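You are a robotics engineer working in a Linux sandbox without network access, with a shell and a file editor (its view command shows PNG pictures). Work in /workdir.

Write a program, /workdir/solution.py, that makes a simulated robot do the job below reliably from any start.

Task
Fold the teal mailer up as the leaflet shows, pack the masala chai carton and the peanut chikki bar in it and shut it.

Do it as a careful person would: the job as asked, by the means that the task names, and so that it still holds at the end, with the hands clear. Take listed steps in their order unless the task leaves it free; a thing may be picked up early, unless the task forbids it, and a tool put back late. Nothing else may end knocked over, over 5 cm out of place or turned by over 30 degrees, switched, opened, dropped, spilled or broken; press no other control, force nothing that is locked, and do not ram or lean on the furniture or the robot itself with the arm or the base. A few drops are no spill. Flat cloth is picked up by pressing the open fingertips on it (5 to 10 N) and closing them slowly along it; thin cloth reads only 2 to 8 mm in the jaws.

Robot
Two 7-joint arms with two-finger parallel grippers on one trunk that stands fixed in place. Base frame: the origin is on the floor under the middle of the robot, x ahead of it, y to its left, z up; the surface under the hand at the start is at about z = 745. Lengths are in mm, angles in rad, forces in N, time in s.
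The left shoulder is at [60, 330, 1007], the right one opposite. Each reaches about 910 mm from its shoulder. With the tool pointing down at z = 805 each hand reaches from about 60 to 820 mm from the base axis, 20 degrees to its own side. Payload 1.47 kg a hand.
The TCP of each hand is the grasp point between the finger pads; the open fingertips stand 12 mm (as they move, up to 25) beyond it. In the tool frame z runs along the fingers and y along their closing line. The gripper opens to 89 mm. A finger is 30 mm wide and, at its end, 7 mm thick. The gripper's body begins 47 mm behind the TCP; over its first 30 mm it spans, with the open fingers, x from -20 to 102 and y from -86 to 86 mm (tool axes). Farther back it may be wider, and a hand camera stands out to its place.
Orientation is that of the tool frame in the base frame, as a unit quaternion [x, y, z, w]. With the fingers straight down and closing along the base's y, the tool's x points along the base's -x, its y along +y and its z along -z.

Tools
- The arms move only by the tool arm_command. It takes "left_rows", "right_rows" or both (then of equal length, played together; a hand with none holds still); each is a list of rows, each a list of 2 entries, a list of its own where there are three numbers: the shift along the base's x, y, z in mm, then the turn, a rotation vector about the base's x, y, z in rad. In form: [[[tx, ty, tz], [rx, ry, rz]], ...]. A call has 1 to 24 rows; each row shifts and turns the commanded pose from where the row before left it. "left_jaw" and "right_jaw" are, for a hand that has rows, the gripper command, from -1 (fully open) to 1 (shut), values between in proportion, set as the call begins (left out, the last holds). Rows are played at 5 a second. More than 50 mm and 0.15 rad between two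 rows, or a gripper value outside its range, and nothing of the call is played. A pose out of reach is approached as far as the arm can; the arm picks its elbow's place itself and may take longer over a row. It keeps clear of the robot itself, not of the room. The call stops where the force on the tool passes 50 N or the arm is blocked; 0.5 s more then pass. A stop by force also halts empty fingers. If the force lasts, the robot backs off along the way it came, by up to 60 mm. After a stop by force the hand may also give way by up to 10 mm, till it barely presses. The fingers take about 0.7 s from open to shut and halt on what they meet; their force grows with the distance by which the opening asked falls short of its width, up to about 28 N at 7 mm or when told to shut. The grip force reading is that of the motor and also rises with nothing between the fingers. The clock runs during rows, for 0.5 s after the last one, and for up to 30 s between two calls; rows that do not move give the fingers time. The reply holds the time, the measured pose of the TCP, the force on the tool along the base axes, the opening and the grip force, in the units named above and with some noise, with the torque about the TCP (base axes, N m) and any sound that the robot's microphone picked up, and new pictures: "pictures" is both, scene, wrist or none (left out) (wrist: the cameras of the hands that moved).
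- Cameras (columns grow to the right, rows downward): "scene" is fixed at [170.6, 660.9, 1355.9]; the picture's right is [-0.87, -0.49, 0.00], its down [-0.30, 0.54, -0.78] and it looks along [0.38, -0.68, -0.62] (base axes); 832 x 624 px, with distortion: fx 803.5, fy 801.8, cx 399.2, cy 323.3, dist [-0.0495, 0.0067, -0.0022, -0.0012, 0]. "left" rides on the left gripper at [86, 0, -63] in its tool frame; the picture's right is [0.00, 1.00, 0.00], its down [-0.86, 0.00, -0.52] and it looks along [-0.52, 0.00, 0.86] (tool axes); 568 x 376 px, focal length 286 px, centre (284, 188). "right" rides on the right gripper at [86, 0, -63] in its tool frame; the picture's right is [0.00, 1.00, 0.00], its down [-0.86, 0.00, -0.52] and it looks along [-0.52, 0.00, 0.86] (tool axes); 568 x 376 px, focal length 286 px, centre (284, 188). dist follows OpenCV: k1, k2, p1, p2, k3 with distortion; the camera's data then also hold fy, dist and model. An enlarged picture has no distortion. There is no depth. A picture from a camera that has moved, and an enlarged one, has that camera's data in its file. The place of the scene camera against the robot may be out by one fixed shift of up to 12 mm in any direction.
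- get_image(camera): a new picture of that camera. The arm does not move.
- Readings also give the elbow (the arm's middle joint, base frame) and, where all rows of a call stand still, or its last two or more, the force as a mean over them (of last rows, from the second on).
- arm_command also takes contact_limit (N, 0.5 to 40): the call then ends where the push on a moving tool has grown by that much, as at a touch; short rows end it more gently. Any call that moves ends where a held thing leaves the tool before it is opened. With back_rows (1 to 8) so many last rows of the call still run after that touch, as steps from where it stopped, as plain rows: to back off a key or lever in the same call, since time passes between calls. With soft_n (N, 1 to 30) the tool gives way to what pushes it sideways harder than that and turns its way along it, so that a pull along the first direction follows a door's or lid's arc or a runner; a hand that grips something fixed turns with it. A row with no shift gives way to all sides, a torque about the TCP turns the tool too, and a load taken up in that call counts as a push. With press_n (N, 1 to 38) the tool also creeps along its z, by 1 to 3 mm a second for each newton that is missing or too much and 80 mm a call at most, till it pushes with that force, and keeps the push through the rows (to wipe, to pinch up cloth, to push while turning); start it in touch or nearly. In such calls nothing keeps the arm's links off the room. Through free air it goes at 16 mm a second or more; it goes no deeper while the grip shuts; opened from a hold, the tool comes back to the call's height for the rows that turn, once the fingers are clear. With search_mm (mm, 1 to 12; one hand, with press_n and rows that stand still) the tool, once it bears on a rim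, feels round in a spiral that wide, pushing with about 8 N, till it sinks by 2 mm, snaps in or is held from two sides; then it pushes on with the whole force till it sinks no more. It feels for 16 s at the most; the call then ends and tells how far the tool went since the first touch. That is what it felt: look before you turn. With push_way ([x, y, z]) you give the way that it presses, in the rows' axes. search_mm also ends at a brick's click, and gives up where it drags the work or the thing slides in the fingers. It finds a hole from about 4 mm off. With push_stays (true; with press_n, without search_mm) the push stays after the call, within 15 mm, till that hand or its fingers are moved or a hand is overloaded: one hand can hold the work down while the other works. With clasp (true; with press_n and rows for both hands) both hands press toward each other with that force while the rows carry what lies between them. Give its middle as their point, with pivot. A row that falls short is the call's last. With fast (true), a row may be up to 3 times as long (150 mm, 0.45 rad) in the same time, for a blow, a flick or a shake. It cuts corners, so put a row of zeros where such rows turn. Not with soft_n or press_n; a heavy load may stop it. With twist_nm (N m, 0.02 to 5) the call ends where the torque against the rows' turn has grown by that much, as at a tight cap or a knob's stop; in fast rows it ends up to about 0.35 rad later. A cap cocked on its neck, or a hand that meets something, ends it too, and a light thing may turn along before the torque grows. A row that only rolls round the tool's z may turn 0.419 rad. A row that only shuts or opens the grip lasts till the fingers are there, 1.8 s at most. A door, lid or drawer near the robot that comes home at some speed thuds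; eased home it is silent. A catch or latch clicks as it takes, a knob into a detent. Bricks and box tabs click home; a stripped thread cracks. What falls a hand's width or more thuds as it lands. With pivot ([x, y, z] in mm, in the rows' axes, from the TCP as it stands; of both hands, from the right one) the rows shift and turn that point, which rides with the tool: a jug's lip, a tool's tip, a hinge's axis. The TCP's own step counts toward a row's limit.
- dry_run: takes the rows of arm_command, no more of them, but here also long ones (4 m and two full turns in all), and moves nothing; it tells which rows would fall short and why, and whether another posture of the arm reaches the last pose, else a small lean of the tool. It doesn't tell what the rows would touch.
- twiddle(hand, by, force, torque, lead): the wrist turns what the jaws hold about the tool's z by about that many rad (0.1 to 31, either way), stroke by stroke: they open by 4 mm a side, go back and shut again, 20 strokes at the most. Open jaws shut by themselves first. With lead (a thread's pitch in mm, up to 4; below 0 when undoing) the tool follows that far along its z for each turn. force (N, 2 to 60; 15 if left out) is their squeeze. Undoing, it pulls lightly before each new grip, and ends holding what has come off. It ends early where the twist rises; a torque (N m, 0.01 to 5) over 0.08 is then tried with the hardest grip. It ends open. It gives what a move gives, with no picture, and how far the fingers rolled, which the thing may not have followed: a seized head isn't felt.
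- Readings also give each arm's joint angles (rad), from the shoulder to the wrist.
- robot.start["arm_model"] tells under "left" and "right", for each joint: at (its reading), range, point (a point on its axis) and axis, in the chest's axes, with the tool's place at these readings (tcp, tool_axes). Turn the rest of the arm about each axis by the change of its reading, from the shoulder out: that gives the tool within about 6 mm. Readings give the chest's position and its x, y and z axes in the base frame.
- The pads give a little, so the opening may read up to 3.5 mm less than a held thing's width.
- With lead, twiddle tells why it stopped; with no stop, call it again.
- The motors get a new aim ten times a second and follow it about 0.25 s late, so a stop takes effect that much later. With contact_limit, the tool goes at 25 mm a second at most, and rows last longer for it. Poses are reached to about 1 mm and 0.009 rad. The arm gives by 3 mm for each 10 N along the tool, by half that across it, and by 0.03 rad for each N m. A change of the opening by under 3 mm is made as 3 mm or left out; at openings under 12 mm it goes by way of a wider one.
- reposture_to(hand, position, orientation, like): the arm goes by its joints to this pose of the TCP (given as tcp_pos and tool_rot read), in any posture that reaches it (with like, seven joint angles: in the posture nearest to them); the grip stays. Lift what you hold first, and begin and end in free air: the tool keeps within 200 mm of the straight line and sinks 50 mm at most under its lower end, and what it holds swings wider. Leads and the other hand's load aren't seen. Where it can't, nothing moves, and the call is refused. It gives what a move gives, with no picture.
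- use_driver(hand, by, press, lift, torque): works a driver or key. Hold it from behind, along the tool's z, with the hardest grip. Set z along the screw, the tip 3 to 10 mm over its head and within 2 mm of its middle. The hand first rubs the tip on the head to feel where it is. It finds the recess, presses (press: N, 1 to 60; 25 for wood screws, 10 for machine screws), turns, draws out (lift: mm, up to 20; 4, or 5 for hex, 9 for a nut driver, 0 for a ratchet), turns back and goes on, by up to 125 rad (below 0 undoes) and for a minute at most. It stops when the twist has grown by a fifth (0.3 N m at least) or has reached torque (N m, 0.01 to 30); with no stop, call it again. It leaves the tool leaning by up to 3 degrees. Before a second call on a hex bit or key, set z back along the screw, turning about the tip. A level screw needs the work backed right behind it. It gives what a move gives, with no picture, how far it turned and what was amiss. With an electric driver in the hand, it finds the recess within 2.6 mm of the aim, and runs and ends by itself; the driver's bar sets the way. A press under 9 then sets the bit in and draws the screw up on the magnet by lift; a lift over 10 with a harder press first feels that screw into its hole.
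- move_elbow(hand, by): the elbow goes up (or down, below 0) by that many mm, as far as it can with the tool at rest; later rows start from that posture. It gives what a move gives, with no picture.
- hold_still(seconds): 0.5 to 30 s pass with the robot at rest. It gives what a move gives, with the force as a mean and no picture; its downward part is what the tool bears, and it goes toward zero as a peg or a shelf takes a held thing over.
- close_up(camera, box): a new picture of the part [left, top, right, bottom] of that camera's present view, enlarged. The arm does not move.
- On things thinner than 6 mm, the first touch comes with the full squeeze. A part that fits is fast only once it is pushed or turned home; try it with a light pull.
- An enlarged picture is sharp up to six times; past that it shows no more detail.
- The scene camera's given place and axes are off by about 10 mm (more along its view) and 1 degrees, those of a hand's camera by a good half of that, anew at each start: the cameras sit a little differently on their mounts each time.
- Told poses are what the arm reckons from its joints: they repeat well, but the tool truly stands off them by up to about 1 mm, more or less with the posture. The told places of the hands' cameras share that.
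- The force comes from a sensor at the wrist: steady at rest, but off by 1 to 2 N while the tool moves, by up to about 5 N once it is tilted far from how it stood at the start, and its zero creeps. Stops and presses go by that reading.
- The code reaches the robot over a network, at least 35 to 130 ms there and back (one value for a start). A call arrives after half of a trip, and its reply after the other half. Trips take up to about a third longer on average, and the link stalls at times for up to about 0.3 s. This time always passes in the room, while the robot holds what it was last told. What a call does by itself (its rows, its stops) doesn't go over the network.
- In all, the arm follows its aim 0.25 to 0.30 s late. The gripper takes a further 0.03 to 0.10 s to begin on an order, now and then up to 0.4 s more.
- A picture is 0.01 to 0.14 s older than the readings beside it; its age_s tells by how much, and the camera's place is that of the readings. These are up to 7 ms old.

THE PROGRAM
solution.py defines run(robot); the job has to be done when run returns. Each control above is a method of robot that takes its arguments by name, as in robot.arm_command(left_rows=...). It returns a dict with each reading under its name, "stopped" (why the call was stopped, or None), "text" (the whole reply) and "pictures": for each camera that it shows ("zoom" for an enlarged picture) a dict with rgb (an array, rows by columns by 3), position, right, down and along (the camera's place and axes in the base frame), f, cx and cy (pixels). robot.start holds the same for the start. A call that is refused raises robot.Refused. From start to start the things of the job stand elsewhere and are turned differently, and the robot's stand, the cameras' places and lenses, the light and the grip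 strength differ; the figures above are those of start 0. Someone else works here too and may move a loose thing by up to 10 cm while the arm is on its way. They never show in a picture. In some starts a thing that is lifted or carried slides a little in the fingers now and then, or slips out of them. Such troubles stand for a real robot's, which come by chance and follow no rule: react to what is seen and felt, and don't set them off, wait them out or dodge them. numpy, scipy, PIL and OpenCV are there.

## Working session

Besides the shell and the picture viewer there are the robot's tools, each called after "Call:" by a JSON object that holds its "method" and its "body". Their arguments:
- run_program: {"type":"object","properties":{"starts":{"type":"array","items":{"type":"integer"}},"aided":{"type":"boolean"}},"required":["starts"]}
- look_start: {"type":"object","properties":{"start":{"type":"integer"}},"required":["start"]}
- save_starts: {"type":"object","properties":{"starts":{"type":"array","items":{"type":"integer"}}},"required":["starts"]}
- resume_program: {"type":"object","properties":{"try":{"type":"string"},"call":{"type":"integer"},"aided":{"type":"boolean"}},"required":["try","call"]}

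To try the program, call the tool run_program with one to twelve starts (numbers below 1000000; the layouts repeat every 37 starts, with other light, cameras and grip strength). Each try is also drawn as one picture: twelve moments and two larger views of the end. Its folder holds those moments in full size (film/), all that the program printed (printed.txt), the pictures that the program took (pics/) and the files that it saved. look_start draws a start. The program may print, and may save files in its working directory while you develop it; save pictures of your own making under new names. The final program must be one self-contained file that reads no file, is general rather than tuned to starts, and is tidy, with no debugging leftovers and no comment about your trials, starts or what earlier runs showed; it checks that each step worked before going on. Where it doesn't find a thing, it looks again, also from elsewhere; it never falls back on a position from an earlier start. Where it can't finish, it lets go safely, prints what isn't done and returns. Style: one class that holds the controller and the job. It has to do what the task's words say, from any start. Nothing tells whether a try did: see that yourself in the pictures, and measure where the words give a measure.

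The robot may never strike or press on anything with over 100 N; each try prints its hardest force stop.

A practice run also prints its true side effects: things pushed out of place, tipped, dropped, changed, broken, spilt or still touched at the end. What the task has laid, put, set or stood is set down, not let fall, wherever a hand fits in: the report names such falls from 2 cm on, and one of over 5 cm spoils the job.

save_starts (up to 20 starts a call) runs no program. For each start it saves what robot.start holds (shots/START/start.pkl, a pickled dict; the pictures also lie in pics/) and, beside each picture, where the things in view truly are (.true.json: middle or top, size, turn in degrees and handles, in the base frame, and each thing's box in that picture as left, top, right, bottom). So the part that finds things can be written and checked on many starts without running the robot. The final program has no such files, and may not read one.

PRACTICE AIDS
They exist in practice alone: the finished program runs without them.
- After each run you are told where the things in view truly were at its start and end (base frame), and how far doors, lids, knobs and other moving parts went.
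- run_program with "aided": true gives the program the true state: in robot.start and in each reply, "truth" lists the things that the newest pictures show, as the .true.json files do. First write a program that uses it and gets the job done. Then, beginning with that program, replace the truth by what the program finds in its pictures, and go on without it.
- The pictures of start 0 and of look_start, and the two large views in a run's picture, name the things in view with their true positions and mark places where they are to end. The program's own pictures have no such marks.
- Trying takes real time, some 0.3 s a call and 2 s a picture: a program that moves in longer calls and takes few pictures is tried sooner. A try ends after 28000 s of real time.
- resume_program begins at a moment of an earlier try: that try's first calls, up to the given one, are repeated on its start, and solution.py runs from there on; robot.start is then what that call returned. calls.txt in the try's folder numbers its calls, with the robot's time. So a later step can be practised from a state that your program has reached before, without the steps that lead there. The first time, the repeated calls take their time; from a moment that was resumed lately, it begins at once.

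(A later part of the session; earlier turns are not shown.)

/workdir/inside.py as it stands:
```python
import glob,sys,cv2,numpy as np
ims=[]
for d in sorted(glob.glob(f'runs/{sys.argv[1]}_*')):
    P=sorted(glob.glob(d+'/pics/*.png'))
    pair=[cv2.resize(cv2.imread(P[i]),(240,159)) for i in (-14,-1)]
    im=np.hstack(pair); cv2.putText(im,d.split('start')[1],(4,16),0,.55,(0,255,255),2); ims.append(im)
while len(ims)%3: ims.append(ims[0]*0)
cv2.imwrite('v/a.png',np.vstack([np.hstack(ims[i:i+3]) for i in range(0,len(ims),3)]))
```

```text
truly, parts that move: teal mailer right inner wall turns from 90 (shut) to 0 (open) degrees: 0 at the start, 0 to 109.1 on the way, 92.8 at the end; teal mailer right wall top turns from 90 (shut) to 0 (open) degrees: 0 at the start, -0.3 to 99.2 on the way, 86.6 at the end; teal mailer right outer wall turns from 90 (shut) to 0 (open) degrees: -0 at the start, -0.2 to 90.4 on the way, 89.6 at the end; teal mailer right back ear turns from 90 (shut) to 0 (open) degrees: 0 at the start, -51.8 to 160.2 on the way, 89.5 at the end; teal mailer right front ear turns from 90 (shut) to 0 (open) degrees: -0 at the start, -25 to 161.7 on the way, 89.5 at the end; teal mailer right lid wing turns from 90 (shut) to 0 (open) degrees: 0 at the start, 0 to 166.6 on the way, 96.5 at the end; teal mailer back wall turns from 90 (shut) to 0 (open) degrees: -0 at the start, -0 to 154.4 on the way, 90.9 at the end; teal mailer left front ear turns from 90 (shut) to 0 (open) degrees: -0 at the start, -25 to 162.6 on the way, 89.5 at the end
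The mailer is folded, packed and shut.

start 1050: the program ran to its end; ended at 748 s after 392 calls; force stops 0; side effects: none; picture: runs/101_start1050/film.png
truly, at the start (base frame, mm): teal mailer middle [626.0, -206.0, 746.0], turned -16.0 degrees; masala chai carton middle [604.0, 148.0, 755.0], turned 115.0 degrees; teal mailer inside top [627.0, -202.0, 748.0], turned -16.0 degrees; peanut chikki bar middle [512.0, -489.0, 753.0], turned 11.0 degrees; teal mailer left front ear middle [491.0, -257.0, 746.0], turned to -0.0 degrees (shut 90.0, open 0.0); teal mailer left inner wall middle [439.0, -152.0, 746.0], turned to -0.0 degrees (shut 90.0, open 0.0); teal mailer left wall top middle [472.0, -162.0, 746.0], turned to -0.0 degrees (shut 90.0, open 0.0); teal mailer left outer wall middle [506.0, -171.0, 746.0], turned to -0.0 degrees (shut 90.0, open 0.0); teal mailer front wall middle [601.0, -290.0, 746.0], turned to 0.0 degrees (shut 90.0, open 0.0); teal mailer left back ear middle [539.0, -91.0, 746.0], turned to 0.0 degrees (shut 90.0, open 0.0); teal mailer left lid wing middle [573.0, -9.0, 746.0], turned to 0.0 degrees (shut 90.0, open 0.0); teal mailer right front ear middle [712.0, -321.0, 746.0], turned to -0.0 degrees (shut 90.0, open 0.0); teal mailer back wall middle [650.0, -121.0, 746.0], turned to -0.0 degrees (shut 90.0, open 0.0); steel gathiya die middle [455.0, -641.0, 767.0], turned -13.0 degrees; die rest middle [500.0, -651.0, 755.0], turned -103.0 degrees
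truly, at the end (base frame, mm): teal mailer right wall top middle [502.0, -216.0, 810.0], turned to 84.8 degrees (shut 90.0, open 0.0); teal mailer left wall top middle [533.0, -38.0, 810.0], turned to 82.5 degrees (shut 90.0, open 0.0); teal mailer right outer wall middle [501.0, -219.0, 778.0], turned to 89.6 degrees (shut 90.0, open 0.0); teal mailer right lid wing middle [505.0, -206.0, 784.0], turned to 95.9 degrees (shut 90.0, open 0.0); teal mailer right inner wall middle [502.0, -212.0, 779.0], turned to 94.5 degrees (shut 90.0, open 0.0); teal mailer left outer wall middle [534.0, -35.0, 778.0], turned to 89.6 degrees (shut 90.0, open 0.0); teal mailer left lid wing middle [532.0, -49.0, 784.0], turned to 97.2 degrees (shut 90.0, open 0.0); teal mailer left inner wall middle [532.0, -42.0, 779.0], turned to 96.8 degrees (shut 90.0, open 0.0); teal mailer lid middle [518.0, -127.0, 807.0], turned to 91.5 degrees (shut 90.0, open 0.0); teal mailer back wall middle [572.0, -137.0, 778.0], turned to 90.9 degrees (shut 90.0, open 0.0); teal mailer tuck flap middle [464.0, -118.0, 777.0], turned to 88.1 degrees (shut 90.0, open 0.0); teal mailer front wall middle [461.0, -117.0, 778.0], turned to 89.5 degrees (shut 90.0, open 0.0); steel gathiya die middle [455.0, -641.0, 767.0], turned -13.0 degrees; die rest middle [500.0, -651.0, 755.0], turned -103.0 degrees; brass sev die middle [544.0, -662.0, 767.0], turned -13.0 degrees
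truly, parts that move: teal mailer left front ear turns from 90 (shut) to 0 (open) degrees: -0 at the start, -27.9 to 163.2 on the way, 89.5 at the end; teal mailer left inner wall turns from 90 (shut) to 0 (open) degrees: -0 at the start, -0 to 108.3 on the way, 96.8 at the end; teal mailer left wall top turns from 90 (shut) to 0 (open) degrees: -0 at the start, -0.3 to 99.2 on the way, 82.5 at the end; teal mailer left outer wall turns from 90 (shut) to 0 (open) degrees: -0 at the start, -0.2 to 90.4 on the way, 89.6 at the end; teal mailer front wall turns from 90 (shut) to 0 (open) degrees: 0 at the start, 0 to 147.1 on the way, 89.5 at the end; teal mailer left back ear turns from 90 (shut) to 0 (open) degrees: 0 at the start, -43.8 to 157.9 on the way, 89.5 at the end; teal mailer left lid wing turns from 90 (shut) to 0 (open) degrees: 0 at the start, 0 to 167.9 on the way, 97.2 at the end; teal mailer right front ear turns from 90 (shut) to 0 (open) degrees: -0 at the start, -27.9 to 162.6 on the way, 89.5 at the end
Trouble in finding the things: the flat mailer cannot be made out.
Trouble in rolling the left side wall: the tabs did not click in.
The mailer is folded, packed and shut.

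start 1051: the program ran to its end; ended at 597 s after 314 calls; force stops 0; side effects: none; picture: runs/101_start1051/film.png
truly, at the start (base frame, mm): teal mailer middle [468.0, -189.0, 746.0], turned -115.0 degrees; masala chai carton middle [602.0, 97.0, 755.0], turned -87.0 degrees; teal mailer inside top [471.0, -191.0, 748.0], turned -115.0 degrees; peanut chikki bar middle [510.0, -519.0, 753.0], turned -110.0 degrees; teal mailer left inner wall middle [551.0, -14.0, 746.0], turned to 0.0 degrees (shut 90.0, open 0.0); teal mailer left wall top middle [536.0, -45.0, 746.0], turned to 0.0 degrees (shut 90.0, open 0.0); teal mailer left outer wall middle [521.0, -77.0, 746.0], turned to -0.0 degrees (shut 90.0, open 0.0); teal mailer left front ear middle [439.0, -48.0, 746.0], turned to -0.0 degrees (shut 90.0, open 0.0); teal mailer right inner wall middle [384.0, -365.0, 746.0], turned to 0.0 degrees (shut 90.0, open 0.0); teal mailer right wall top middle [399.0, -334.0, 746.0], turned to 0.0 degrees (shut 90.0, open 0.0); teal mailer right back ear middle [496.0, -330.0, 746.0], turned to 0.0 degrees (shut 90.0, open 0.0); teal mailer left back ear middle [595.0, -123.0, 746.0], turned to 0.0 degrees (shut 90.0, open 0.0); teal mailer right outer wall middle [414.0, -302.0, 746.0], turned to -0.0 degrees (shut 90.0, open 0.0); teal mailer right lid wing middle [580.0, -360.0, 746.0], turned to 0.0 degrees (shut 90.0, open 0.0); teal mailer right front ear middle [340.0, -256.0, 746.0], turned to -0.0 degrees (shut 90.0, open 0.0); teal mailer back wall middle [547.0, -227.0, 746.0], turned to -0.0 degrees (shut 90.0, open 0.0)
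truly, at the end (base frame, mm): teal mailer right wall top middle [414.0, -145.0, 810.0], turned to 85.9 degrees (shut 90.0, open 0.0); teal mailer left wall top middle [473.0, 25.0, 810.0], turned to 84.8 degrees (shut 90.0, open 0.0); teal mailer right outer wall middle [413.0, -148.0, 778.0], turned to 89.6 degrees (shut 90.0, open 0.0); teal mailer left outer wall middle [474.0, 29.0, 778.0], turned to 89.6 degrees (shut 90.0, open 0.0); teal mailer right lid wing middle [419.0, -135.0, 784.0], turned to 97.3 degrees (shut 90.0, open 0.0); teal mailer left lid wing middle [470.0, 15.0, 784.0], turned to 96.5 degrees (shut 90.0, open 0.0); teal mailer right inner wall middle [416.0, -142.0, 779.0], turned to 93.5 degrees (shut 90.0, open 0.0); teal mailer left inner wall middle [471.0, 22.0, 779.0], turned to 94.5 degrees (shut 90.0, open 0.0); teal mailer lid middle [444.0, -60.0, 807.0], turned to 91.5 degrees (shut 90.0, open 0.0); teal mailer back wall middle [496.0, -78.0, 778.0], turned to 90.9 degrees (shut 90.0, open 0.0); teal mailer front wall middle [390.0, -42.0, 778.0], turned to 89.4 degrees (shut 90.0, open 0.0)
truly, parts that move: teal mailer left inner wall turns from 90 (shut) to 0 (open) degrees: 0 at the start, 0 to 108.9 on the way, 94.5 at the end; teal mailer left wall top turns from 90 (shut) to 0 (open) degrees: 0 at the start, 0 to 98.9 on the way, 84.8 at the end; teal mailer left outer wall turns from 90 (shut) to 0 (open) degrees: -0 at the start, -0.5 to 90.4 on the way, 89.6 at the end; teal mailer left front ear turns from 90 (shut) to 0 (open) degrees: -0 at the start, -26.2 to 161.1 on the way, 89.5 at the end; teal mailer right inner wall turns from 90 (shut) to 0 (open) degrees: 0 at the start, 0 to 108.5 on the way, 93.5 at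 the end; teal mailer right wall top turns from 90 (shut) to 0 (open) degrees: 0 at the start, 0 to 99 on the way, 85.9 at the end; teal mailer right back ear turns from 90 (shut) to 0 (open) degrees: 0 at the start, -39.2 to 166 on the way, 89.5 at the end; teal mailer left back ear turns from 90 (shut) to 0 (open) degrees: 0 at the start, -39.2 to 160.6 on the way, 89.5 at the end
The mailer is folded, packed and shut.

start 1052: the program ran to its end; ended at 610 s after 316 calls; force stops 0; side effects: none; picture: runs/101_start1052/film.png
truly, at the start (base frame, mm): teal mailer middle [515.0, 84.0, 746.0], turned -106.0 degrees; masala chai carton middle [527.0, 375.0, 755.0], turned -120.0 degrees; teal mailer inside top [519.0, 82.0, 748.0], turned -106.0 degrees; peanut chikki bar middle [600.0, -195.0, 753.0], turned -76.0 degrees; teal mailer right inner wall middle [463.0, -104.0, 746.0], turned to 0.0 degrees (shut 90.0, open 0.0); teal mailer right wall top middle [472.0, -71.0, 746.0], turned to 0.0 degrees (shut 90.0, open 0.0); teal mailer right outer wall middle [481.0, -37.0, 746.0], turned to -0.0 degrees (shut 90.0, open 0.0); teal mailer right front ear middle [400.0, -4.0, 746.0], turned to -0.0 degrees (shut 90.0, open 0.0); teal mailer right back ear middle [567.0, -50.0, 746.0], turned to 0.0 degrees (shut 90.0, open 0.0); teal mailer right lid wing middle [655.0, -65.0, 746.0], turned to 0.0 degrees (shut 90.0, open 0.0); teal mailer front wall middle [430.0, 107.0, 746.0], turned to 0.0 degrees (shut 90.0, open 0.0); teal mailer left front ear middle [462.0, 217.0, 746.0], turned to -0.0 degrees (shut 90.0, open 0.0); teal mailer back wall middle [600.0, 60.0, 746.0], turned to -0.0 degrees (shut 90.0, open 0.0); steel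 gathiya die middle [586.0, -353.0, 767.0], turned 8.0 degrees; teal mailer left outer wall middle [548.0, 204.0, 746.0], turned to -0.0 degrees (shut 90.0, open 0.0); teal mailer left wall top middle [557.0, 238.0, 746.0], turned to 0.0 degrees (shut 90.0, open 0.0)
truly, at the end (base frame, mm): teal mailer middle [468.0, -8.0, 746.0], turned -83.0 degrees; teal mailer right wall top middle [479.0, -97.0, 810.0], turned to 85.4 degrees (shut 90.0, open 0.0); teal mailer left wall top middle [457.0, 82.0, 810.0], turned to 85.3 degrees (shut 90.0, open 0.0); teal mailer right outer wall middle [480.0, -100.0, 778.0], turned to 89.6 degrees (shut 90.0, open 0.0); teal mailer right lid wing middle [479.0, -85.0, 784.0], turned to 100.0 degrees (shut 90.0, open 0.0); teal mailer right inner wall middle [479.0, -93.0, 779.0], turned to 93.9 degrees (shut 90.0, open 0.0); teal mailer left outer wall middle [457.0, 85.0, 778.0], turned to 89.6 degrees (shut 90.0, open 0.0); teal mailer left lid wing middle [460.0, 71.0, 784.0], turned to 97.6 degrees (shut 90.0, open 0.0); teal mailer left inner wall middle [458.0, 78.0, 779.0], turned to 94.0 degrees (shut 90.0, open 0.0); teal mailer lid middle [469.0, -7.0, 807.0], turned to 91.4 degrees (shut 90.0, open 0.0); teal mailer back wall middle [524.0, -1.0, 778.0], turned to 91.0 degrees (shut 90.0, open 0.0); steel gathiya die middle [586.0, -353.0, 767.0], turned 8.0 degrees; teal mailer tuck flap middle [415.0, -14.0, 777.0], turned to 88.1 degrees (shut 90.0, open 0.0); teal mailer front wall middle [412.0, -14.0, 778.0], turned to 89.4 degrees (shut 90.0, open 0.0); die rest middle [632.0, -347.0, 755.0], turned -82.0 degrees; brass sev die middle [677.0, -340.0, 767.0], turned 8.0 degrees
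truly, parts that move: teal mailer right inner wall turns from 90 (shut) to 0 (open) degrees: 0 at the start, 0 to 109 on the way, 93.9 at the end; teal mailer right wall top turns from 90 (shut) to 0 (open) degrees: 0 at the start, -0.1 to 99.1 on the way, 85.4 at the end; teal mailer right outer wall turns from 90 (shut) to 0 (open) degrees: -0 at the start, -0.3 to 90.5 on the way, 89.6 at the end; teal mailer right front ear turns from 90 (shut) to 0 (open) degrees: -0 at the start, -26.8 to 162.8 on the way, 89.5 at the end; teal mailer right back ear turns from 90 (shut) to 0 (open) degrees: 0 at the start, -44.1 to 160.9 on the way, 89.5 at the end; teal mailer right lid wing turns from 90 (shut) to 0 (open) degrees: 0 at the start, 0 to 172 on the way, 100 at the end; teal mailer front wall turns from 90 (shut) to 0 (open) degrees: 0 at the start, 0 to 146.1 on the way, 89.4 at the end; teal mailer left front ear turns from 90 (shut) to 0 (open) degrees: -0 at the start, -26.8 to 162.5 on the way, 89.5 at the end
The mailer is folded, packed and shut.

start 1053: the program ran to its end; ended at 667 s after 336 calls; force stops 0; side effects: none; picture: runs/101_start1053/film.png
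truly, at the start (base frame, mm): teal mailer middle [575.0, 19.0, 746.0], turned -99.0 degrees; masala chai carton middle [744.0, 335.0, 755.0], turned 49.0 degrees; teal mailer inside top [579.0, 18.0, 748.0], turned -99.0 degrees; peanut chikki bar middle [786.0, -186.0, 753.0], turned -90.0 degrees; press cap middle [593.0, -570.0, 793.0], turned 9.0 degrees; press piston middle [633.0, -660.0, 760.0], turned 9.0 degrees; gram flour dough middle [670.0, -765.0, 781.0], turned 9.0 degrees; dough saucer middle [670.0, -765.0, 749.0], turned 9.0 degrees; steel gathiya die middle [648.0, -475.0, 767.0], turned 9.0 degrees; die rest middle [694.0, -468.0, 755.0], turned -81.0 degrees; brass sev die middle [739.0, -461.0, 767.0], turned 9.0 degrees
truly, at the end (base frame, mm): teal mailer right wall top middle [517.0, -95.0, 810.0], turned to 84.5 degrees (shut 90.0, open 0.0); teal mailer left wall top middle [502.0, 85.0, 810.0], turned to 84.1 degrees (shut 90.0, open 0.0); teal mailer right outer wall middle [517.0, -98.0, 778.0], turned to 89.6 degrees (shut 90.0, open 0.0); teal mailer right lid wing middle [517.0, -84.0, 784.0], turned to 97.4 degrees (shut 90.0, open 0.0); teal mailer right inner wall middle [516.0, -91.0, 779.0], turned to 94.8 degrees (shut 90.0, open 0.0); teal mailer left outer wall middle [502.0, 88.0, 778.0], turned to 89.6 degrees (shut 90.0, open 0.0); teal mailer left lid wing middle [504.0, 74.0, 784.0], turned to 97.2 degrees (shut 90.0, open 0.0); teal mailer left inner wall middle [502.0, 81.0, 779.0], turned to 95.2 degrees (shut 90.0, open 0.0); teal mailer lid middle [510.0, -5.0, 807.0], turned to 91.5 degrees (shut 90.0, open 0.0); teal mailer back wall middle [565.0, 0.0, 778.0], turned to 90.9 degrees (shut 90.0, open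 0.0); teal mailer front wall middle [453.0, -10.0, 778.0], turned to 89.4 degrees (shut 90.0, open 0.0); steel gathiya die middle [648.0, -475.0, 767.0], turned 9.0 degrees; die rest middle [694.0, -468.0, 755.0], turned -81.0 degrees; brass sev die middle [739.0, -461.0, 767.0], turned 9.0 degrees; press cap middle [593.0, -570.0, 793.0], turned 9.0 degrees
truly, parts that move: teal mailer left front ear turns from 90 (shut) to 0 (open) degrees: -0 at the start, -25.1 to 161.4 on the way, 89.8 at the end; teal mailer front wall turns from 90 (shut) to 0 (open) degrees: 0 at the start, 0 to 145.5 on the way, 89.4 at the end; teal mailer left outer wall turns from 90 (shut) to 0 (open) degrees: -0 at the start, -0 to 90.5 on the way, 89.6 at the end; teal mailer left wall top turns from 90 (shut) to 0 (open) degrees: 0 at the start, 0 to 99.1 on the way, 84.1 at the end; teal mailer left inner wall turns from 90 (shut) to 0 (open) degrees: 0 at the start, 0 to 108.5 on the way, 95.2 at the end; teal mailer right front ear turns from 90 (shut) to 0 (open) degrees: -0 at the start, -25.1 to 162.2 on the way, 89.5 at the end; teal mailer right inner wall turns from 90 (shut) to 0 (open) degrees: 0 at the start, 0 to 109 on the way, 94.8 at the end; teal mailer right wall top turns from 90 (shut) to 0 (open) degrees: 0 at the start, -0.3 to 99.1 on the way, 84.5 at the end
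Trouble in packing the masala chai carton: the masala chai carton slipped out of the fingers.
The mailer is folded, packed and shut.

start 1054: the program ran to its end; ended at 671 s after 336 calls; force stops 0; side effects: none; picture: runs/101_start1054/film.png
truly, at the start (base frame, mm): teal mailer middle [564.0, -215.0, 746.0], turned -82.0 degrees; masala chai carton middle [667.0, 37.0, 755.0], turned -138.0 degrees; teal mailer inside top [568.0, -215.0, 748.0], turned -82.0 degrees; peanut chikki bar middle [512.0, -503.0, 753.0], turned 46.0 degrees; steel gathiya die middle [452.0, -678.0, 767.0], turned -13.0 degrees; teal mailer right front ear middle [494.0, -341.0, 746.0], turned to -0.0 degrees (shut 90.0, open 0.0); teal mailer right inner wall middle [591.0, -408.0, 746.0], turned to 0.0 degrees (shut 90.0, open 0.0); teal mailer right wall top middle [586.0, -374.0, 746.0], turned to 0.0 degrees (shut 90.0, open 0.0); die rest middle [497.0, -688.0, 755.0], turned -103.0 degrees; press cap middle [366.0, -746.0, 793.0], turned -13.0 degrees; brass sev die middle [542.0, -699.0, 767.0], turned -13.0 degrees; teal mailer right outer wall middle [581.0, -339.0, 746.0], turned to -0.0 degrees (shut 90.0, open 0.0); teal mailer front wall middle [477.0, -228.0, 746.0], turned to 0.0 degrees (shut 90.0, open 0.0); teal mailer right back ear middle [666.0, -317.0, 746.0], turned to 0.0 degrees (shut 90.0, open 0.0)
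truly, at the end (base frame, mm): teal mailer right wall top middle [489.0, -206.0, 810.0], turned to 85.4 degrees (shut 90.0, open 0.0); teal mailer left wall top middle [528.0, -30.0, 810.0], turned to 82.7 degrees (shut 90.0, open 0.0); teal mailer right outer wall middle [488.0, -209.0, 778.0], turned to 89.6 degrees (shut 90.0, open 0.0); teal mailer right lid wing middle [492.0, -196.0, 784.0], turned to 96.5 degrees (shut 90.0, open 0.0); teal mailer left outer wall middle [528.0, -27.0, 778.0], turned to 89.6 degrees (shut 90.0, open 0.0); teal mailer left lid wing middle [526.0, -41.0, 784.0], turned to 97.5 degrees (shut 90.0, open 0.0); teal mailer right inner wall middle [490.0, -202.0, 779.0], turned to 93.9 degrees (shut 90.0, open 0.0); teal mailer left inner wall middle [527.0, -34.0, 779.0], turned to 96.6 degrees (shut 90.0, open 0.0); teal mailer lid middle [509.0, -118.0, 807.0], turned to 91.5 degrees (shut 90.0, open 0.0); teal mailer back wall middle [563.0, -130.0, 778.0], turned to 90.9 degrees (shut 90.0, open 0.0); teal mailer front wall middle [453.0, -106.0, 778.0], turned to 89.5 degrees (shut 90.0, open 0.0); steel gathiya die middle [452.0, -678.0, 767.0], turned -13.0 degrees
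truly, parts that move: teal mailer right front ear turns from 90 (shut) to 0 (open) degrees: -0 at the start, -27.9 to 163 on the way, 89.5 at the end; teal mailer right inner wall turns from 90 (shut) to 0 (open) degrees: 0 at the start, 0 to 109 on the way, 93.9 at the end; teal mailer right wall top turns from 90 (shut) to 0 (open) degrees: 0 at the start, 0 to 99.2 on the way, 85.4 at the end; teal mailer right outer wall turns from 90 (shut) to 0 (open) degrees: -0 at the start, -0 to 90.5 on the way, 89.6 at the end; teal mailer front wall turns from 90 (shut) to 0 (open) degrees: 0 at the start, 0 to 146.5 on the way, 89.5 at the end; teal mailer right back ear turns from 90 (shut) to 0 (open) degrees: 0 at the start, -43 to 164.6 on the way, 89.5 at the end; teal mailer left front ear turns from 90 (shut) to 0 (open) degrees: -0 at the start, -27.9 to 164.5 on the way, 89.5 at the end; teal mailer left outer wall turns from 90 (shut) to 0 (open) degrees: -0 at the start, -1.5 to 90.4 on the way, 89.6 at the end
Trouble in creasing the back wall: the front wall slipped out of the fingers.
The mailer is folded, packed and shut.

start 1055: the program ran to its end; ended at 609 s after 317 calls; force stops 0; side effects: none; picture: runs/101_start1055/film.png
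truly, at the start (base frame, mm): teal mailer middle [600.0, -124.0, 746.0], turned -113.0 degrees; masala chai carton middle [594.0, 158.0, 755.0], turned -50.0 degrees; teal mailer inside top [604.0, -125.0, 748.0], turned -113.0 degrees; peanut chikki bar middle [705.0, -414.0, 753.0], turned -124.0 degrees; press cap middle [462.0, -657.0, 793.0], turned -8.0 degrees; press piston middle [473.0, -754.0, 760.0], turned -8.0 degrees; teal mailer left front ear middle [565.0, 16.0, 746.0], turned to -0.0 degrees (shut 90.0, open 0.0); steel gathiya die middle [542.0, -582.0, 767.0], turned -8.0 degrees; gram flour dough middle [477.0, -866.0, 781.0], turned -8.0 degrees; teal mailer front wall middle [519.0, -89.0, 746.0], turned to 0.0 degrees (shut 90.0, open 0.0); dough saucer middle [477.0, -866.0, 749.0], turned -8.0 degrees; teal mailer left outer wall middle [649.0, -9.0, 746.0], turned to -0.0 degrees (shut 90.0, open 0.0); teal mailer left wall top middle [663.0, 24.0, 746.0], turned to 0.0 degrees (shut 90.0, open 0.0); die rest middle [588.0, -589.0, 755.0], turned -98.0 degrees
truly, at the end (base frame, mm): teal mailer middle [538.0, -152.0, 746.0], turned -103.0 degrees; teal mailer left wall top middle [558.0, -64.0, 810.0], turned to 84.3 degrees (shut 90.0, open 0.0); teal mailer right wall top middle [518.0, -240.0, 810.0], turned to 84.9 degrees (shut 90.0, open 0.0); teal mailer left lid wing middle [557.0, -74.0, 784.0], turned to 92.3 degrees (shut 90.0, open 0.0); teal mailer left outer wall middle [559.0, -61.0, 778.0], turned to 89.6 degrees (shut 90.0, open 0.0); teal mailer right outer wall middle [517.0, -244.0, 778.0], turned to 89.6 degrees (shut 90.0, open 0.0); teal mailer right lid wing middle [522.0, -230.0, 784.0], turned to 95.4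 degrees (shut 90.0, open 0.0); teal mailer left inner wall middle [557.0, -68.0, 779.0], turned to 95.0 degrees (shut 90.0, open 0.0); teal mailer right inner wall middle [519.0, -237.0, 779.0], turned to 94.4 degrees (shut 90.0, open 0.0); teal mailer lid middle [539.0, -153.0, 807.0], turned to 91.4 degrees (shut 90.0, open 0.0); teal mailer back wall middle [593.0, -165.0, 778.0], turned to 90.9 degrees (shut 90.0, open 0.0); teal mailer tuck flap middle [486.0, -140.0, 777.0], turned to 88.1 degrees (shut 90.0, open 0.0); teal mailer front wall middle [483.0, -140.0, 778.0], turned to 89.4 degrees (shut 90.0, open 0.0); steel gathiya die middle [542.0, -582.0, 767.0], turned -8.0 degrees; die rest middle [588.0, -589.0, 755.0], turned -98.0 degrees; brass sev die middle [633.0, -595.0, 767.0], turned -8.0 degrees
truly, parts that move: teal mailer left front ear turns from 90 (shut) to 0 (open) degrees: -0 at the start, -26.1 to 163.8 on the way, 89.5 at the end; teal mailer front wall turns from 90 (shut) to 0 (open) degrees: 0 at the start, 0 to 145.9 on the way, 89.4 at the end; teal mailer left outer wall turns from 90 (shut) to 0 (open) degrees: -0 at the start, -0.3 to 90.4 on the way, 89.6 at the end; teal mailer left wall top turns from 90 (shut) to 0 (open) degrees: 0 at the start, -0.3 to 99 on the way, 84.3 at the end; teal mailer right front ear turns from 90 (shut) to 0 (open) degrees: -0 at the start, -26.1 to 162.3 on the way, 89.5 at the end; teal mailer right outer wall turns from 90 (shut) to 0 (open) degrees: -0 at the start, -0 to 90.5 on the way, 89.6 at the end; teal mailer right wall top turns from 90 (shut) to 0 (open) degrees: 0 at the start, 0 to 99.1 on the way, 84.9 at the end; teal mailer right inner wall turns from 90 (shut) to 0 (open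) degrees: 0 at the start, 0 to 108.3 on the way, 94.4 at the end
The mailer is folded, packed and shut.

start 1056: the program ran to its end; ended at 618 s after 317 calls; force stops 0; side effects: none; picture: runs/101_start1056/film.png
truly, at the start (base frame, mm): teal mailer middle [566.0, 132.0, 746.0], turned -70.0 degrees; masala chai carton middle [568.0, 456.0, 755.0], turned 178.0 degrees; teal mailer inside top [570.0, 134.0, 748.0], turned -70.0 degrees; peanut chikki bar middle [551.0, -203.0, 753.0], turned 62.0 degrees; teal mailer right front ear middle [524.0, -6.0, 746.0], turned to -0.0 degrees (shut 90.0, open 0.0); teal mailer front wall middle [484.0, 102.0, 746.0], turned to 0.0 degrees (shut 90.0, open 0.0); teal mailer right wall top middle [621.0, -18.0, 746.0], turned to 0.0 degrees (shut 90.0, open 0.0); teal mailer right outer wall middle [609.0, 15.0, 746.0], turned to -0.0 degrees (shut 90.0, open 0.0); teal mailer right inner wall middle [633.0, -50.0, 746.0], turned to 0.0 degrees (shut 90.0, open 0.0); teal mailer left front ear middle [445.0, 210.0, 746.0], turned to -0.0 degrees (shut 90.0, open 0.0); teal mailer left wall top middle [511.0, 282.0, 746.0], turned to 0.0 degrees (shut 90.0, open 0.0); teal mailer left outer wall middle [523.0, 249.0, 746.0], turned to -0.0 degrees (shut 90.0, open 0.0); teal mailer left inner wall middle [499.0, 314.0, 746.0], turned to 0.0 degrees (shut 90.0, open 0.0); teal mailer right back ear middle [687.0, 54.0, 746.0], turned to 0.0 degrees (shut 90.0, open 0.0); teal mailer left back ear middle [608.0, 270.0, 746.0], turned to 0.0 degrees (shut 90.0, open 0.0); teal mailer back wall middle [649.0, 163.0, 746.0], turned to -0.0 degrees (shut 90.0, open 0.0)
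truly, at the end (base frame, mm): teal mailer middle [502.0, 82.0, 746.0], turned -81.0 degrees; teal mailer left wall top middle [489.0, 171.0, 810.0], turned to 84.8 degrees (shut 90.0, open 0.0); teal mailer right wall top middle [516.0, -8.0, 810.0], turned to 83.8 degrees (shut 90.0, open 0.0); teal mailer left outer wall middle [488.0, 174.0, 778.0], turned to 89.6 degrees (shut 90.0, open 0.0); teal mailer left lid wing middle [491.0, 161.0, 784.0], turned to 93.5 degrees (shut 90.0, open 0.0); teal mailer right outer wall middle [516.0, -11.0, 778.0], turned to 89.6 degrees (shut 90.0, open 0.0); teal mailer right lid wing middle [515.0, 3.0, 784.0], turned to 95.0 degrees (shut 90.0, open 0.0); teal mailer left inner wall middle [489.0, 167.0, 779.0], turned to 94.5 degrees (shut 90.0, open 0.0); teal mailer right inner wall middle [515.0, -4.0, 779.0], turned to 95.5 degrees (shut 90.0, open 0.0); teal mailer lid middle [503.0, 82.0, 807.0], turned to 91.5 degrees (shut 90.0, open 0.0); teal mailer back wall middle [558.0, 90.0, 778.0], turned to 90.9 degrees (shut 90.0, open 0.0); teal mailer tuck flap middle [449.0, 73.0, 777.0], turned to 88.1 degrees (shut 90.0, open 0.0); teal mailer front wall middle [446.0, 73.0, 778.0], turned to 89.4 degrees (shut 90.0, open 0.0); steel gathiya die middle [603.0, -354.0, 767.0], turned 5.0 degrees; die rest middle [649.0, -350.0, 755.0], turned -85.0 degrees; brass sev die middle [695.0, -346.0, 767.0], turned 5.0 degrees
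truly, parts that move: teal mailer right front ear turns from 90 (shut) to 0 (open) degrees: -0 at the start, -24.2 to 164.3 on the way, 89.8 at the end; teal mailer front wall turns from 90 (shut) to 0 (open) degrees: 0 at the start, 0 to 145.2 on the way, 89.4 at the end; teal mailer right wall top turns from 90 (shut) to 0 (open) degrees: 0 at the start, -0.3 to 99 on the way, 83.8 at the end; teal mailer right outer wall turns from 90 (shut) to 0 (open) degrees: -0 at the start, -0.3 to 90.4 on the way, 89.6 at the end; teal mailer right inner wall turns from 90 (shut) to 0 (open) degrees: 0 at the start, 0 to 109 on the way, 95.5 at the end; teal mailer left front ear turns from 90 (shut) to 0 (open) degrees: -0 at the start, -24.2 to 161.9 on the way, 89.5 at the end; teal mailer left wall top turns from 90 (shut) to 0 (open) degrees: 0 at the start, 0 to 99 on the way, 84.8 at the end; teal mailer left outer wall turns from 90 (shut) to 0 (open) degrees: -0 at the start, -0 to 90.4 on the way, 89.6 at the end
The mailer is folded, packed and shut.

start 1057: the program ran to its end; ended at 646 s after 327 calls; force stops 0; side effects: none; picture: runs/101_start1057/film.png
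truly, at the start (base frame, mm): teal mailer middle [548.0, 174.0, 746.0], turned -65.0 degrees; masala chai carton middle [781.0, 437.0, 755.0], turned -151.0 degrees; teal mailer inside top [552.0, 176.0, 748.0], turned -65.0 degrees; peanut chikki bar middle [543.0, -178.0, 753.0], turned 159.0 degrees; teal mailer right front ear middle [517.0, 33.0, 746.0], turned to -0.0 degrees (shut 90.0, open 0.0); teal mailer right inner wall middle [629.0, -3.0, 746.0], turned to 0.0 degrees (shut 90.0, open 0.0); teal mailer right wall top middle [615.0, 29.0, 746.0], turned to 0.0 degrees (shut 90.0, open 0.0); teal mailer right outer wall middle [600.0, 60.0, 746.0], turned to -0.0 degrees (shut 90.0, open 0.0); teal mailer front wall middle [468.0, 138.0, 746.0], turned to 0.0 degrees (shut 90.0, open 0.0); teal mailer left front ear middle [422.0, 243.0, 746.0], turned to -0.0 degrees (shut 90.0, open 0.0); teal mailer left inner wall middle [468.0, 351.0, 746.0], turned to 0.0 degrees (shut 90.0, open 0.0); teal mailer left wall top middle [482.0, 319.0, 746.0], turned to 0.0 degrees (shut 90.0, open 0.0); teal mailer left outer wall middle [496.0, 288.0, 746.0], turned to -0.0 degrees (shut 90.0, open 0.0); teal mailer right back ear middle [675.0, 105.0, 746.0], turned to 0.0 degrees (shut 90.0, open 0.0); teal mailer left back ear middle [579.0, 315.0, 746.0], turned to 0.0 degrees (shut 90.0, open 0.0); steel gathiya die middle [640.0, -349.0, 767.0], turned 8.0 degrees
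truly, at the end (base frame, mm): teal mailer left wall top middle [496.0, 201.0, 810.0], turned to 84.1 degrees (shut 90.0, open 0.0); teal mailer right wall top middle [531.0, 24.0, 810.0], turned to 82.6 degrees (shut 90.0, open 0.0); teal mailer left outer wall middle [496.0, 205.0, 778.0], turned to 89.6 degrees (shut 90.0, open 0.0); teal mailer left lid wing middle [500.0, 192.0, 784.0], turned to 94.7 degrees (shut 90.0, open 0.0); teal mailer right outer wall middle [532.0, 21.0, 778.0], turned to 89.6 degrees (shut 90.0, open 0.0); teal mailer right lid wing middle [530.0, 34.0, 784.0], turned to 93.4 degrees (shut 90.0, open 0.0); teal mailer left inner wall middle [497.0, 198.0, 779.0], turned to 95.2 degrees (shut 90.0, open 0.0); teal mailer lid middle [514.0, 113.0, 807.0], turned to 91.4 degrees (shut 90.0, open 0.0); teal mailer back wall middle [569.0, 124.0, 778.0], turned to 91.0 degrees (shut 90.0, open 0.0); teal mailer tuck flap middle [461.0, 103.0, 777.0], turned to 88.2 degrees (shut 90.0, open 0.0); teal mailer front wall middle [458.0, 102.0, 778.0], turned to 89.4 degrees (shut 90.0, open 0.0); steel gathiya die middle [640.0, -349.0, 767.0], turned 8.0 degrees; die rest middle [686.0, -342.0, 755.0], turned -82.0 degrees; brass sev die middle [731.0, -336.0, 767.0], turned 8.0 degrees; press cap middle [583.0, -442.0, 793.0], turned 8.0 degrees
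truly, parts that move: teal mailer right front ear turns from 90 (shut) to 0 (open) degrees: -0 at the start, -27.8 to 163.2 on the way, 89.6 at the end; teal mailer right inner wall turns from 90 (shut) to 0 (open) degrees: 0 at the start, 0 to 108.6 on the way, 96.7 at the end; teal mailer right wall top turns from 90 (shut) to 0 (open) degrees: 0 at the start, -0.1 to 99.1 on the way, 82.6 at the end; teal mailer right outer wall turns from 90 (shut) to 0 (open) degrees: -0 at the start, -0.7 to 90.4 on the way, 89.6 at the end; teal mailer front wall turns from 90 (shut) to 0 (open) degrees: 0 at the start, 0 to 146.5 on the way, 89.4 at the end; teal mailer left front ear turns from 90 (shut) to 0 (open) degrees: -0 at the start, -27.8 to 164.1 on the way, 89.5 at the end; teal mailer left inner wall turns from 90 (shut) to 0 (open) degrees: 0 at the start, 0 to 108.7 on the way, 95.2 at the end; teal mailer left wall top turns from 90 (shut) to 0 (open) degrees: 0 at the start, 0 to 99 on the way, 84.1 at the end
The mailer is folded, packed and shut.

start 1058: the program ran to its end; ended at 610 s after 317 calls; force stops 0; side effects: none; picture: runs/101_start1058/film.png
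truly, at the start (base frame, mm): teal mailer middle [504.0, 25.0, 746.0], turned -70.0 degrees; masala chai carton middle [403.0, 275.0, 755.0], turned -46.0 degrees; teal mailer inside top [508.0, 26.0, 748.0], turned -70.0 degrees; peanut chikki bar middle [577.0, -299.0, 753.0], turned 33.0 degrees; teal mailer right front ear middle [462.0, -113.0, 746.0], turned to -0.0 degrees (shut 90.0, open 0.0); teal mailer right outer wall middle [547.0, -93.0, 746.0], turned to -0.0 degrees (shut 90.0, open 0.0); teal mailer right wall top middle [559.0, -125.0, 746.0], turned to 0.0 degrees (shut 90.0, open 0.0); teal mailer front wall middle [422.0, -5.0, 746.0], turned to 0.0 degrees (shut 90.0, open 0.0); teal mailer right inner wall middle [570.0, -158.0, 746.0], turned to 0.0 degrees (shut 90.0, open 0.0); teal mailer right back ear middle [625.0, -54.0, 746.0], turned to 0.0 degrees (shut 90.0, open 0.0); teal mailer left wall top middle [450.0, 175.0, 746.0], turned to 0.0 degrees (shut 90.0, open 0.0); teal mailer left inner wall middle [438.0, 208.0, 746.0], turned to 0.0 degrees (shut 90.0, open 0.0); teal mailer left outer wall middle [462.0, 142.0, 746.0], turned to -0.0 degrees (shut 90.0, open 0.0); teal mailer left front ear middle [384.0, 104.0, 746.0], turned to -0.0 degrees (shut 90.0, open 0.0); teal mailer back wall middle [587.0, 55.0, 746.0], turned to -0.0 degrees (shut 90.0, open 0.0); teal mailer left back ear middle [547.0, 162.0, 746.0], turned to 0.0 degrees (shut 90.0, open 0.0)
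truly, at the end (base frame, mm): teal mailer middle [482.0, -4.0, 746.0], turned -82.0 degrees; teal mailer right wall top middle [494.0, -94.0, 810.0], turned to 86.0 degrees (shut 90.0, open 0.0); teal mailer left wall top middle [470.0, 85.0, 810.0], turned to 84.9 degrees (shut 90.0, open 0.0); teal mailer right outer wall middle [495.0, -97.0, 778.0], turned to 89.6 degrees (shut 90.0, open 0.0); teal mailer right lid wing middle [494.0, -82.0, 784.0], turned to 97.3 degrees (shut 90.0, open 0.0); teal mailer left outer wall middle [470.0, 89.0, 778.0], turned to 89.6 degrees (shut 90.0, open 0.0); teal mailer right inner wall middle [494.0, -90.0, 779.0], turned to 93.3 degrees (shut 90.0, open 0.0); teal mailer left lid wing middle [473.0, 74.0, 784.0], turned to 97.3 degrees (shut 90.0, open 0.0); teal mailer left inner wall middle [471.0, 81.0, 779.0], turned to 94.5 degrees (shut 90.0, open 0.0); teal mailer lid middle [483.0, -4.0, 807.0], turned to 91.5 degrees (shut 90.0, open 0.0); teal mailer back wall middle [538.0, 3.0, 778.0], turned to 90.9 degrees (shut 90.0, open 0.0); teal mailer tuck flap middle [429.0, -11.0, 777.0], turned to 88.1 degrees (shut 90.0, open 0.0); teal mailer front wall middle [426.0, -12.0, 778.0], turned to 89.4 degrees (shut 90.0, open 0.0); brass sev die middle [650.0, -477.0, 767.0], turned 9.0 degrees; die rest middle [604.0, -485.0, 755.0], turned -81.0 degrees
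truly, parts that move: teal mailer right front ear turns from 90 (shut) to 0 (open) degrees: -0 at the start, -25.2 to 161.7 on the way, 89.5 at the end; teal mailer right outer wall turns from 90 (shut) to 0 (open) degrees: -0 at the start, -1.1 to 90.4 on the way, 89.6 at the end; teal mailer right wall top turns from 90 (shut) to 0 (open) degrees: 0 at the start, -0.3 to 99 on the way, 86 at the end; teal mailer front wall turns from 90 (shut) to 0 (open) degrees: 0 at the start, 0 to 145.6 on the way, 89.4 at the end; teal mailer right inner wall turns from 90 (shut) to 0 (open) degrees: 0 at the start, 0 to 108.9 on the way, 93.3 at the end; teal mailer right back ear turns from 90 (shut) to 0 (open) degrees: 0 at the start, -40.1 to 159.9 on the way, 89.5 at the end; teal mailer left wall top turns from 90 (shut) to 0 (open) degrees: 0 at the start, 0 to 99.1 on the way, 84.9 at the end; teal mailer left inner wall turns from 90 (shut) to 0 (open) degrees: 0 at the start, 0 to 109.1 on the way, 94.5 at the end
The mailer is folded, packed and shut.
```

```bash
cd /workdir && cp solution.py good_101.py && rm -rf src_101 && cp -r src src_101 && python3 inside.py 101
```

```text
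(no output)
```

View /workdir/v/a.png

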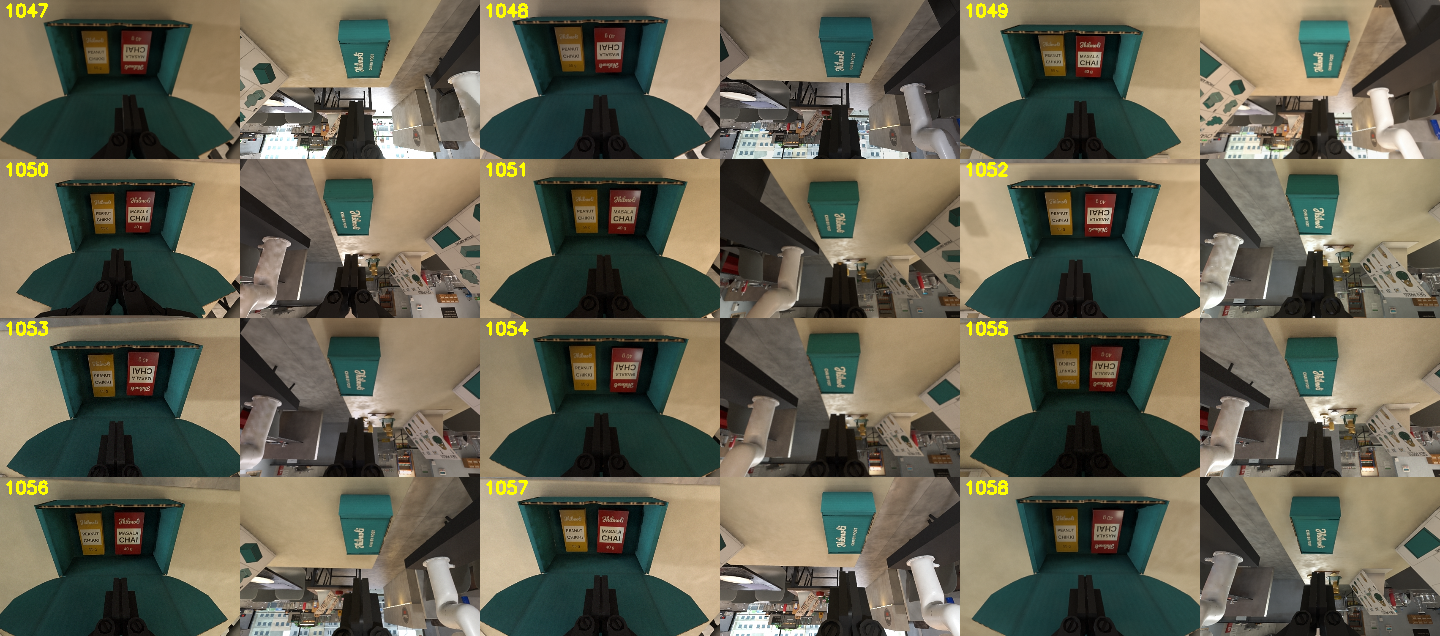

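```bash
cd /workdir && cat pm.py; for d in runs/101_start1047 runs/101_start1050 runs/095_start1037; do echo $d; cat $d/printed.txt | cut -c1-100; awk '{printf "%s%s ", $1, ($4=="get_image"?"P":($4=="reposture_to"?"r":""))}' $d/calls.txt | tr ' ' '\n' | grep "P" | tr '\n' ' '; echo; ls $d/pics | grep png | wc -l; done; ls runs/101_start1047/pics | head -4; grep -l "did not click" runs/0[6-9]*/printed.txt runs/1*/printed.txt | xargs grep -c "did not click"
```

```text
import glob,sys,cv2,numpy as np
d=sys.argv[1]; a,b=int(sys.argv[2]),int(sys.argv[3]); n=int(sys.argv[4]) if len(sys.argv)>4 else 4
P=sorted(glob.glob(f'runs/{d}/pics/*.png'))[a:b]
w=1400//n; ims=[]
for p in P:
    im=cv2.resize(cv2.imread(p),(w,w*376//568),interpolation=cv2.INTER_AREA); cv2.putText(im,p.split('/')[-1][:-4],(4,16),0,.5,(0,255,255),2); ims.append(im)
while len(ims)%n: ims.append(ims[0]*0)
cv2.imwrite('v/a.png',np.vstack([np.hstack(ims[i:i+n]) for i in range(0,len(ims),n)]))
runs/101_start1047
Trouble in folding up the front wall: the arm was stopped (stopped in row 4 (left hand): the force o
Trouble in rolling the left side wall: the tabs did not click in.
The mailer is folded, packed and shut.
5P 6P 8P 9P 11P 12P 14P 15P 17P 18P 24P 25P 28P 31P 42P 46P 49P 60P 62P 81P 100P 101P 111P 115P 118P 125P 126P 134P 137P 143P 151P 152P 160P 164P 167P 174P 201P 207P 212P 215P 222P 246P 251P 254P 277P 282P 286P 291P 293P 295P 300P 305P 309P 314P 316P 318P 321P 323P 328P 331P 333P 334P 340P 343P 352P 353P 360P 363P 368P 375P 378P 384P 385P 393P 401P 
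78
runs/101_start1050
Trouble in finding the things: the flat mailer cannot be made out.
Trouble in rolling the left side wall: the tabs did not click in.
The mailer is folded, packed and shut.
6P 7P 9P 10P 12P 13P 15P 16P 23P 24P 26P 27P 29P 30P 32P 33P 35P 36P 43P 44P 50P 51P 55P 58P 70P 72P 91P 92P 102P 106P 109P 117P 118P 125P 128P 134P 142P 143P 151P 155P 158P 165P 192P 198P 203P 206P 213P 236P 241P 244P 267P 272P 276P 281P 283P 285P 287P 289P 294P 297P 301P 306P 308P 310P 312P 314P 319P 322P 324P 325P 331P 334P 343P 344P 351P 354P 359P 366P 369P 375P 376P 384P 392P 
86
runs/095_start1037
Trouble in rolling the right side wall: the tabs did not click in.
The mailer is folded, packed and shut.
5P 6P 8P 9P 11P 12P 14P 15P 17P 18P 24P 25P 28P 31P 39P 41P 60P 61P 71P 75P 78P 85P 86P 93P 96P 102P 109P 110P 117P 121P 124P 130P 152P 157P 160P 186P 192P 197P 200P 224P 229P 233P 238P 240P 242P 244P 246P 251P 254P 258P 263P 265P 267P 272P 275P 277P 278P 284P 287P 296P 297P 304P 307P 312P 319P 322P 329P 330P 338P 346P 
73
000_left.json
000_left.png
000_right.json
000_right.png
runs/060_start3/printed.txt:1
runs/062_start3/printed.txt:2
runs/063_start3/printed.txt:1
runs/065_start3/printed.txt:3
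runs/082_start1015/printed.txt:2
runs/095_start1037/printed.txt:1
runs/101_start1047/printed.txt:1
runs/101_start1050/printed.txt:1
```

```bash
cd /workdir && cat > pc.py <<'E'
import glob,sys,cv2,numpy as np
rows=[]
for a in sys.argv[1:]:
    d,cs=a.split(':'); C=[int(l.split()[0]) for l in open(f'runs/{d}/calls.txt') if 'get_image' in l]; P=sorted(glob.glob(f'runs/{d}/pics/*.png'))[3:]; r=[]
    for c in cs.split(','):
        p=P[C.index(int(c))]; im=cv2.imread(p)[0:260,90:480].copy(); cv2.putText(im,d[-4:]+' '+c+' '+p.split('_')[-1][:-4],(4,16),0,.5,(0,255,255),2); r.append(im)
    rows.append(np.hstack(r))
cv2.imwrite('v/a.png',np.vstack(rows))
E
python3 pc.py 101_start1047:174,201,212,222 101_start1050:165,192,203,213 095_start1037:160,186,192,200; sed -n '174,202p' runs/101_start1047/calls.txt | awk '{printf "%s:%s ", $1,$2}'; echo; sed -n '222,247p' runs/101_start1047/calls.txt | awk '{printf "%s:%s ", $1,$2}'
```

```text
174:339.9 175:342.1 176:344.0 177:346.2 178:348.4 179:349.4 180:352.4 181:353.9 182:355.3 183:356.9 184:358.3 185:359.7 186:362.3 187:363.5 188:365.4 189:367.2 190:368.8 191:370.2 192:371.8 193:373.4 194:375.1 195:376.7 196:377.5 197:378.9 198:380.3 199:382.1 200:383.9 201:384.0 202:385.2 
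222:426.7 223:429.6 224:432.2 225:434.8 226:436.9 227:438.7 228:441.8 229:443.2 230:444.8 231:445.8 232:447.4 233:448.8 234:450.7 235:453.3 236:454.5 237:457.4 238:459.2 239:460.8 240:462.2 241:463.2 242:464.8 243:466.3 244:468.2 245:470.0 246:470.1 247:471.6 
```

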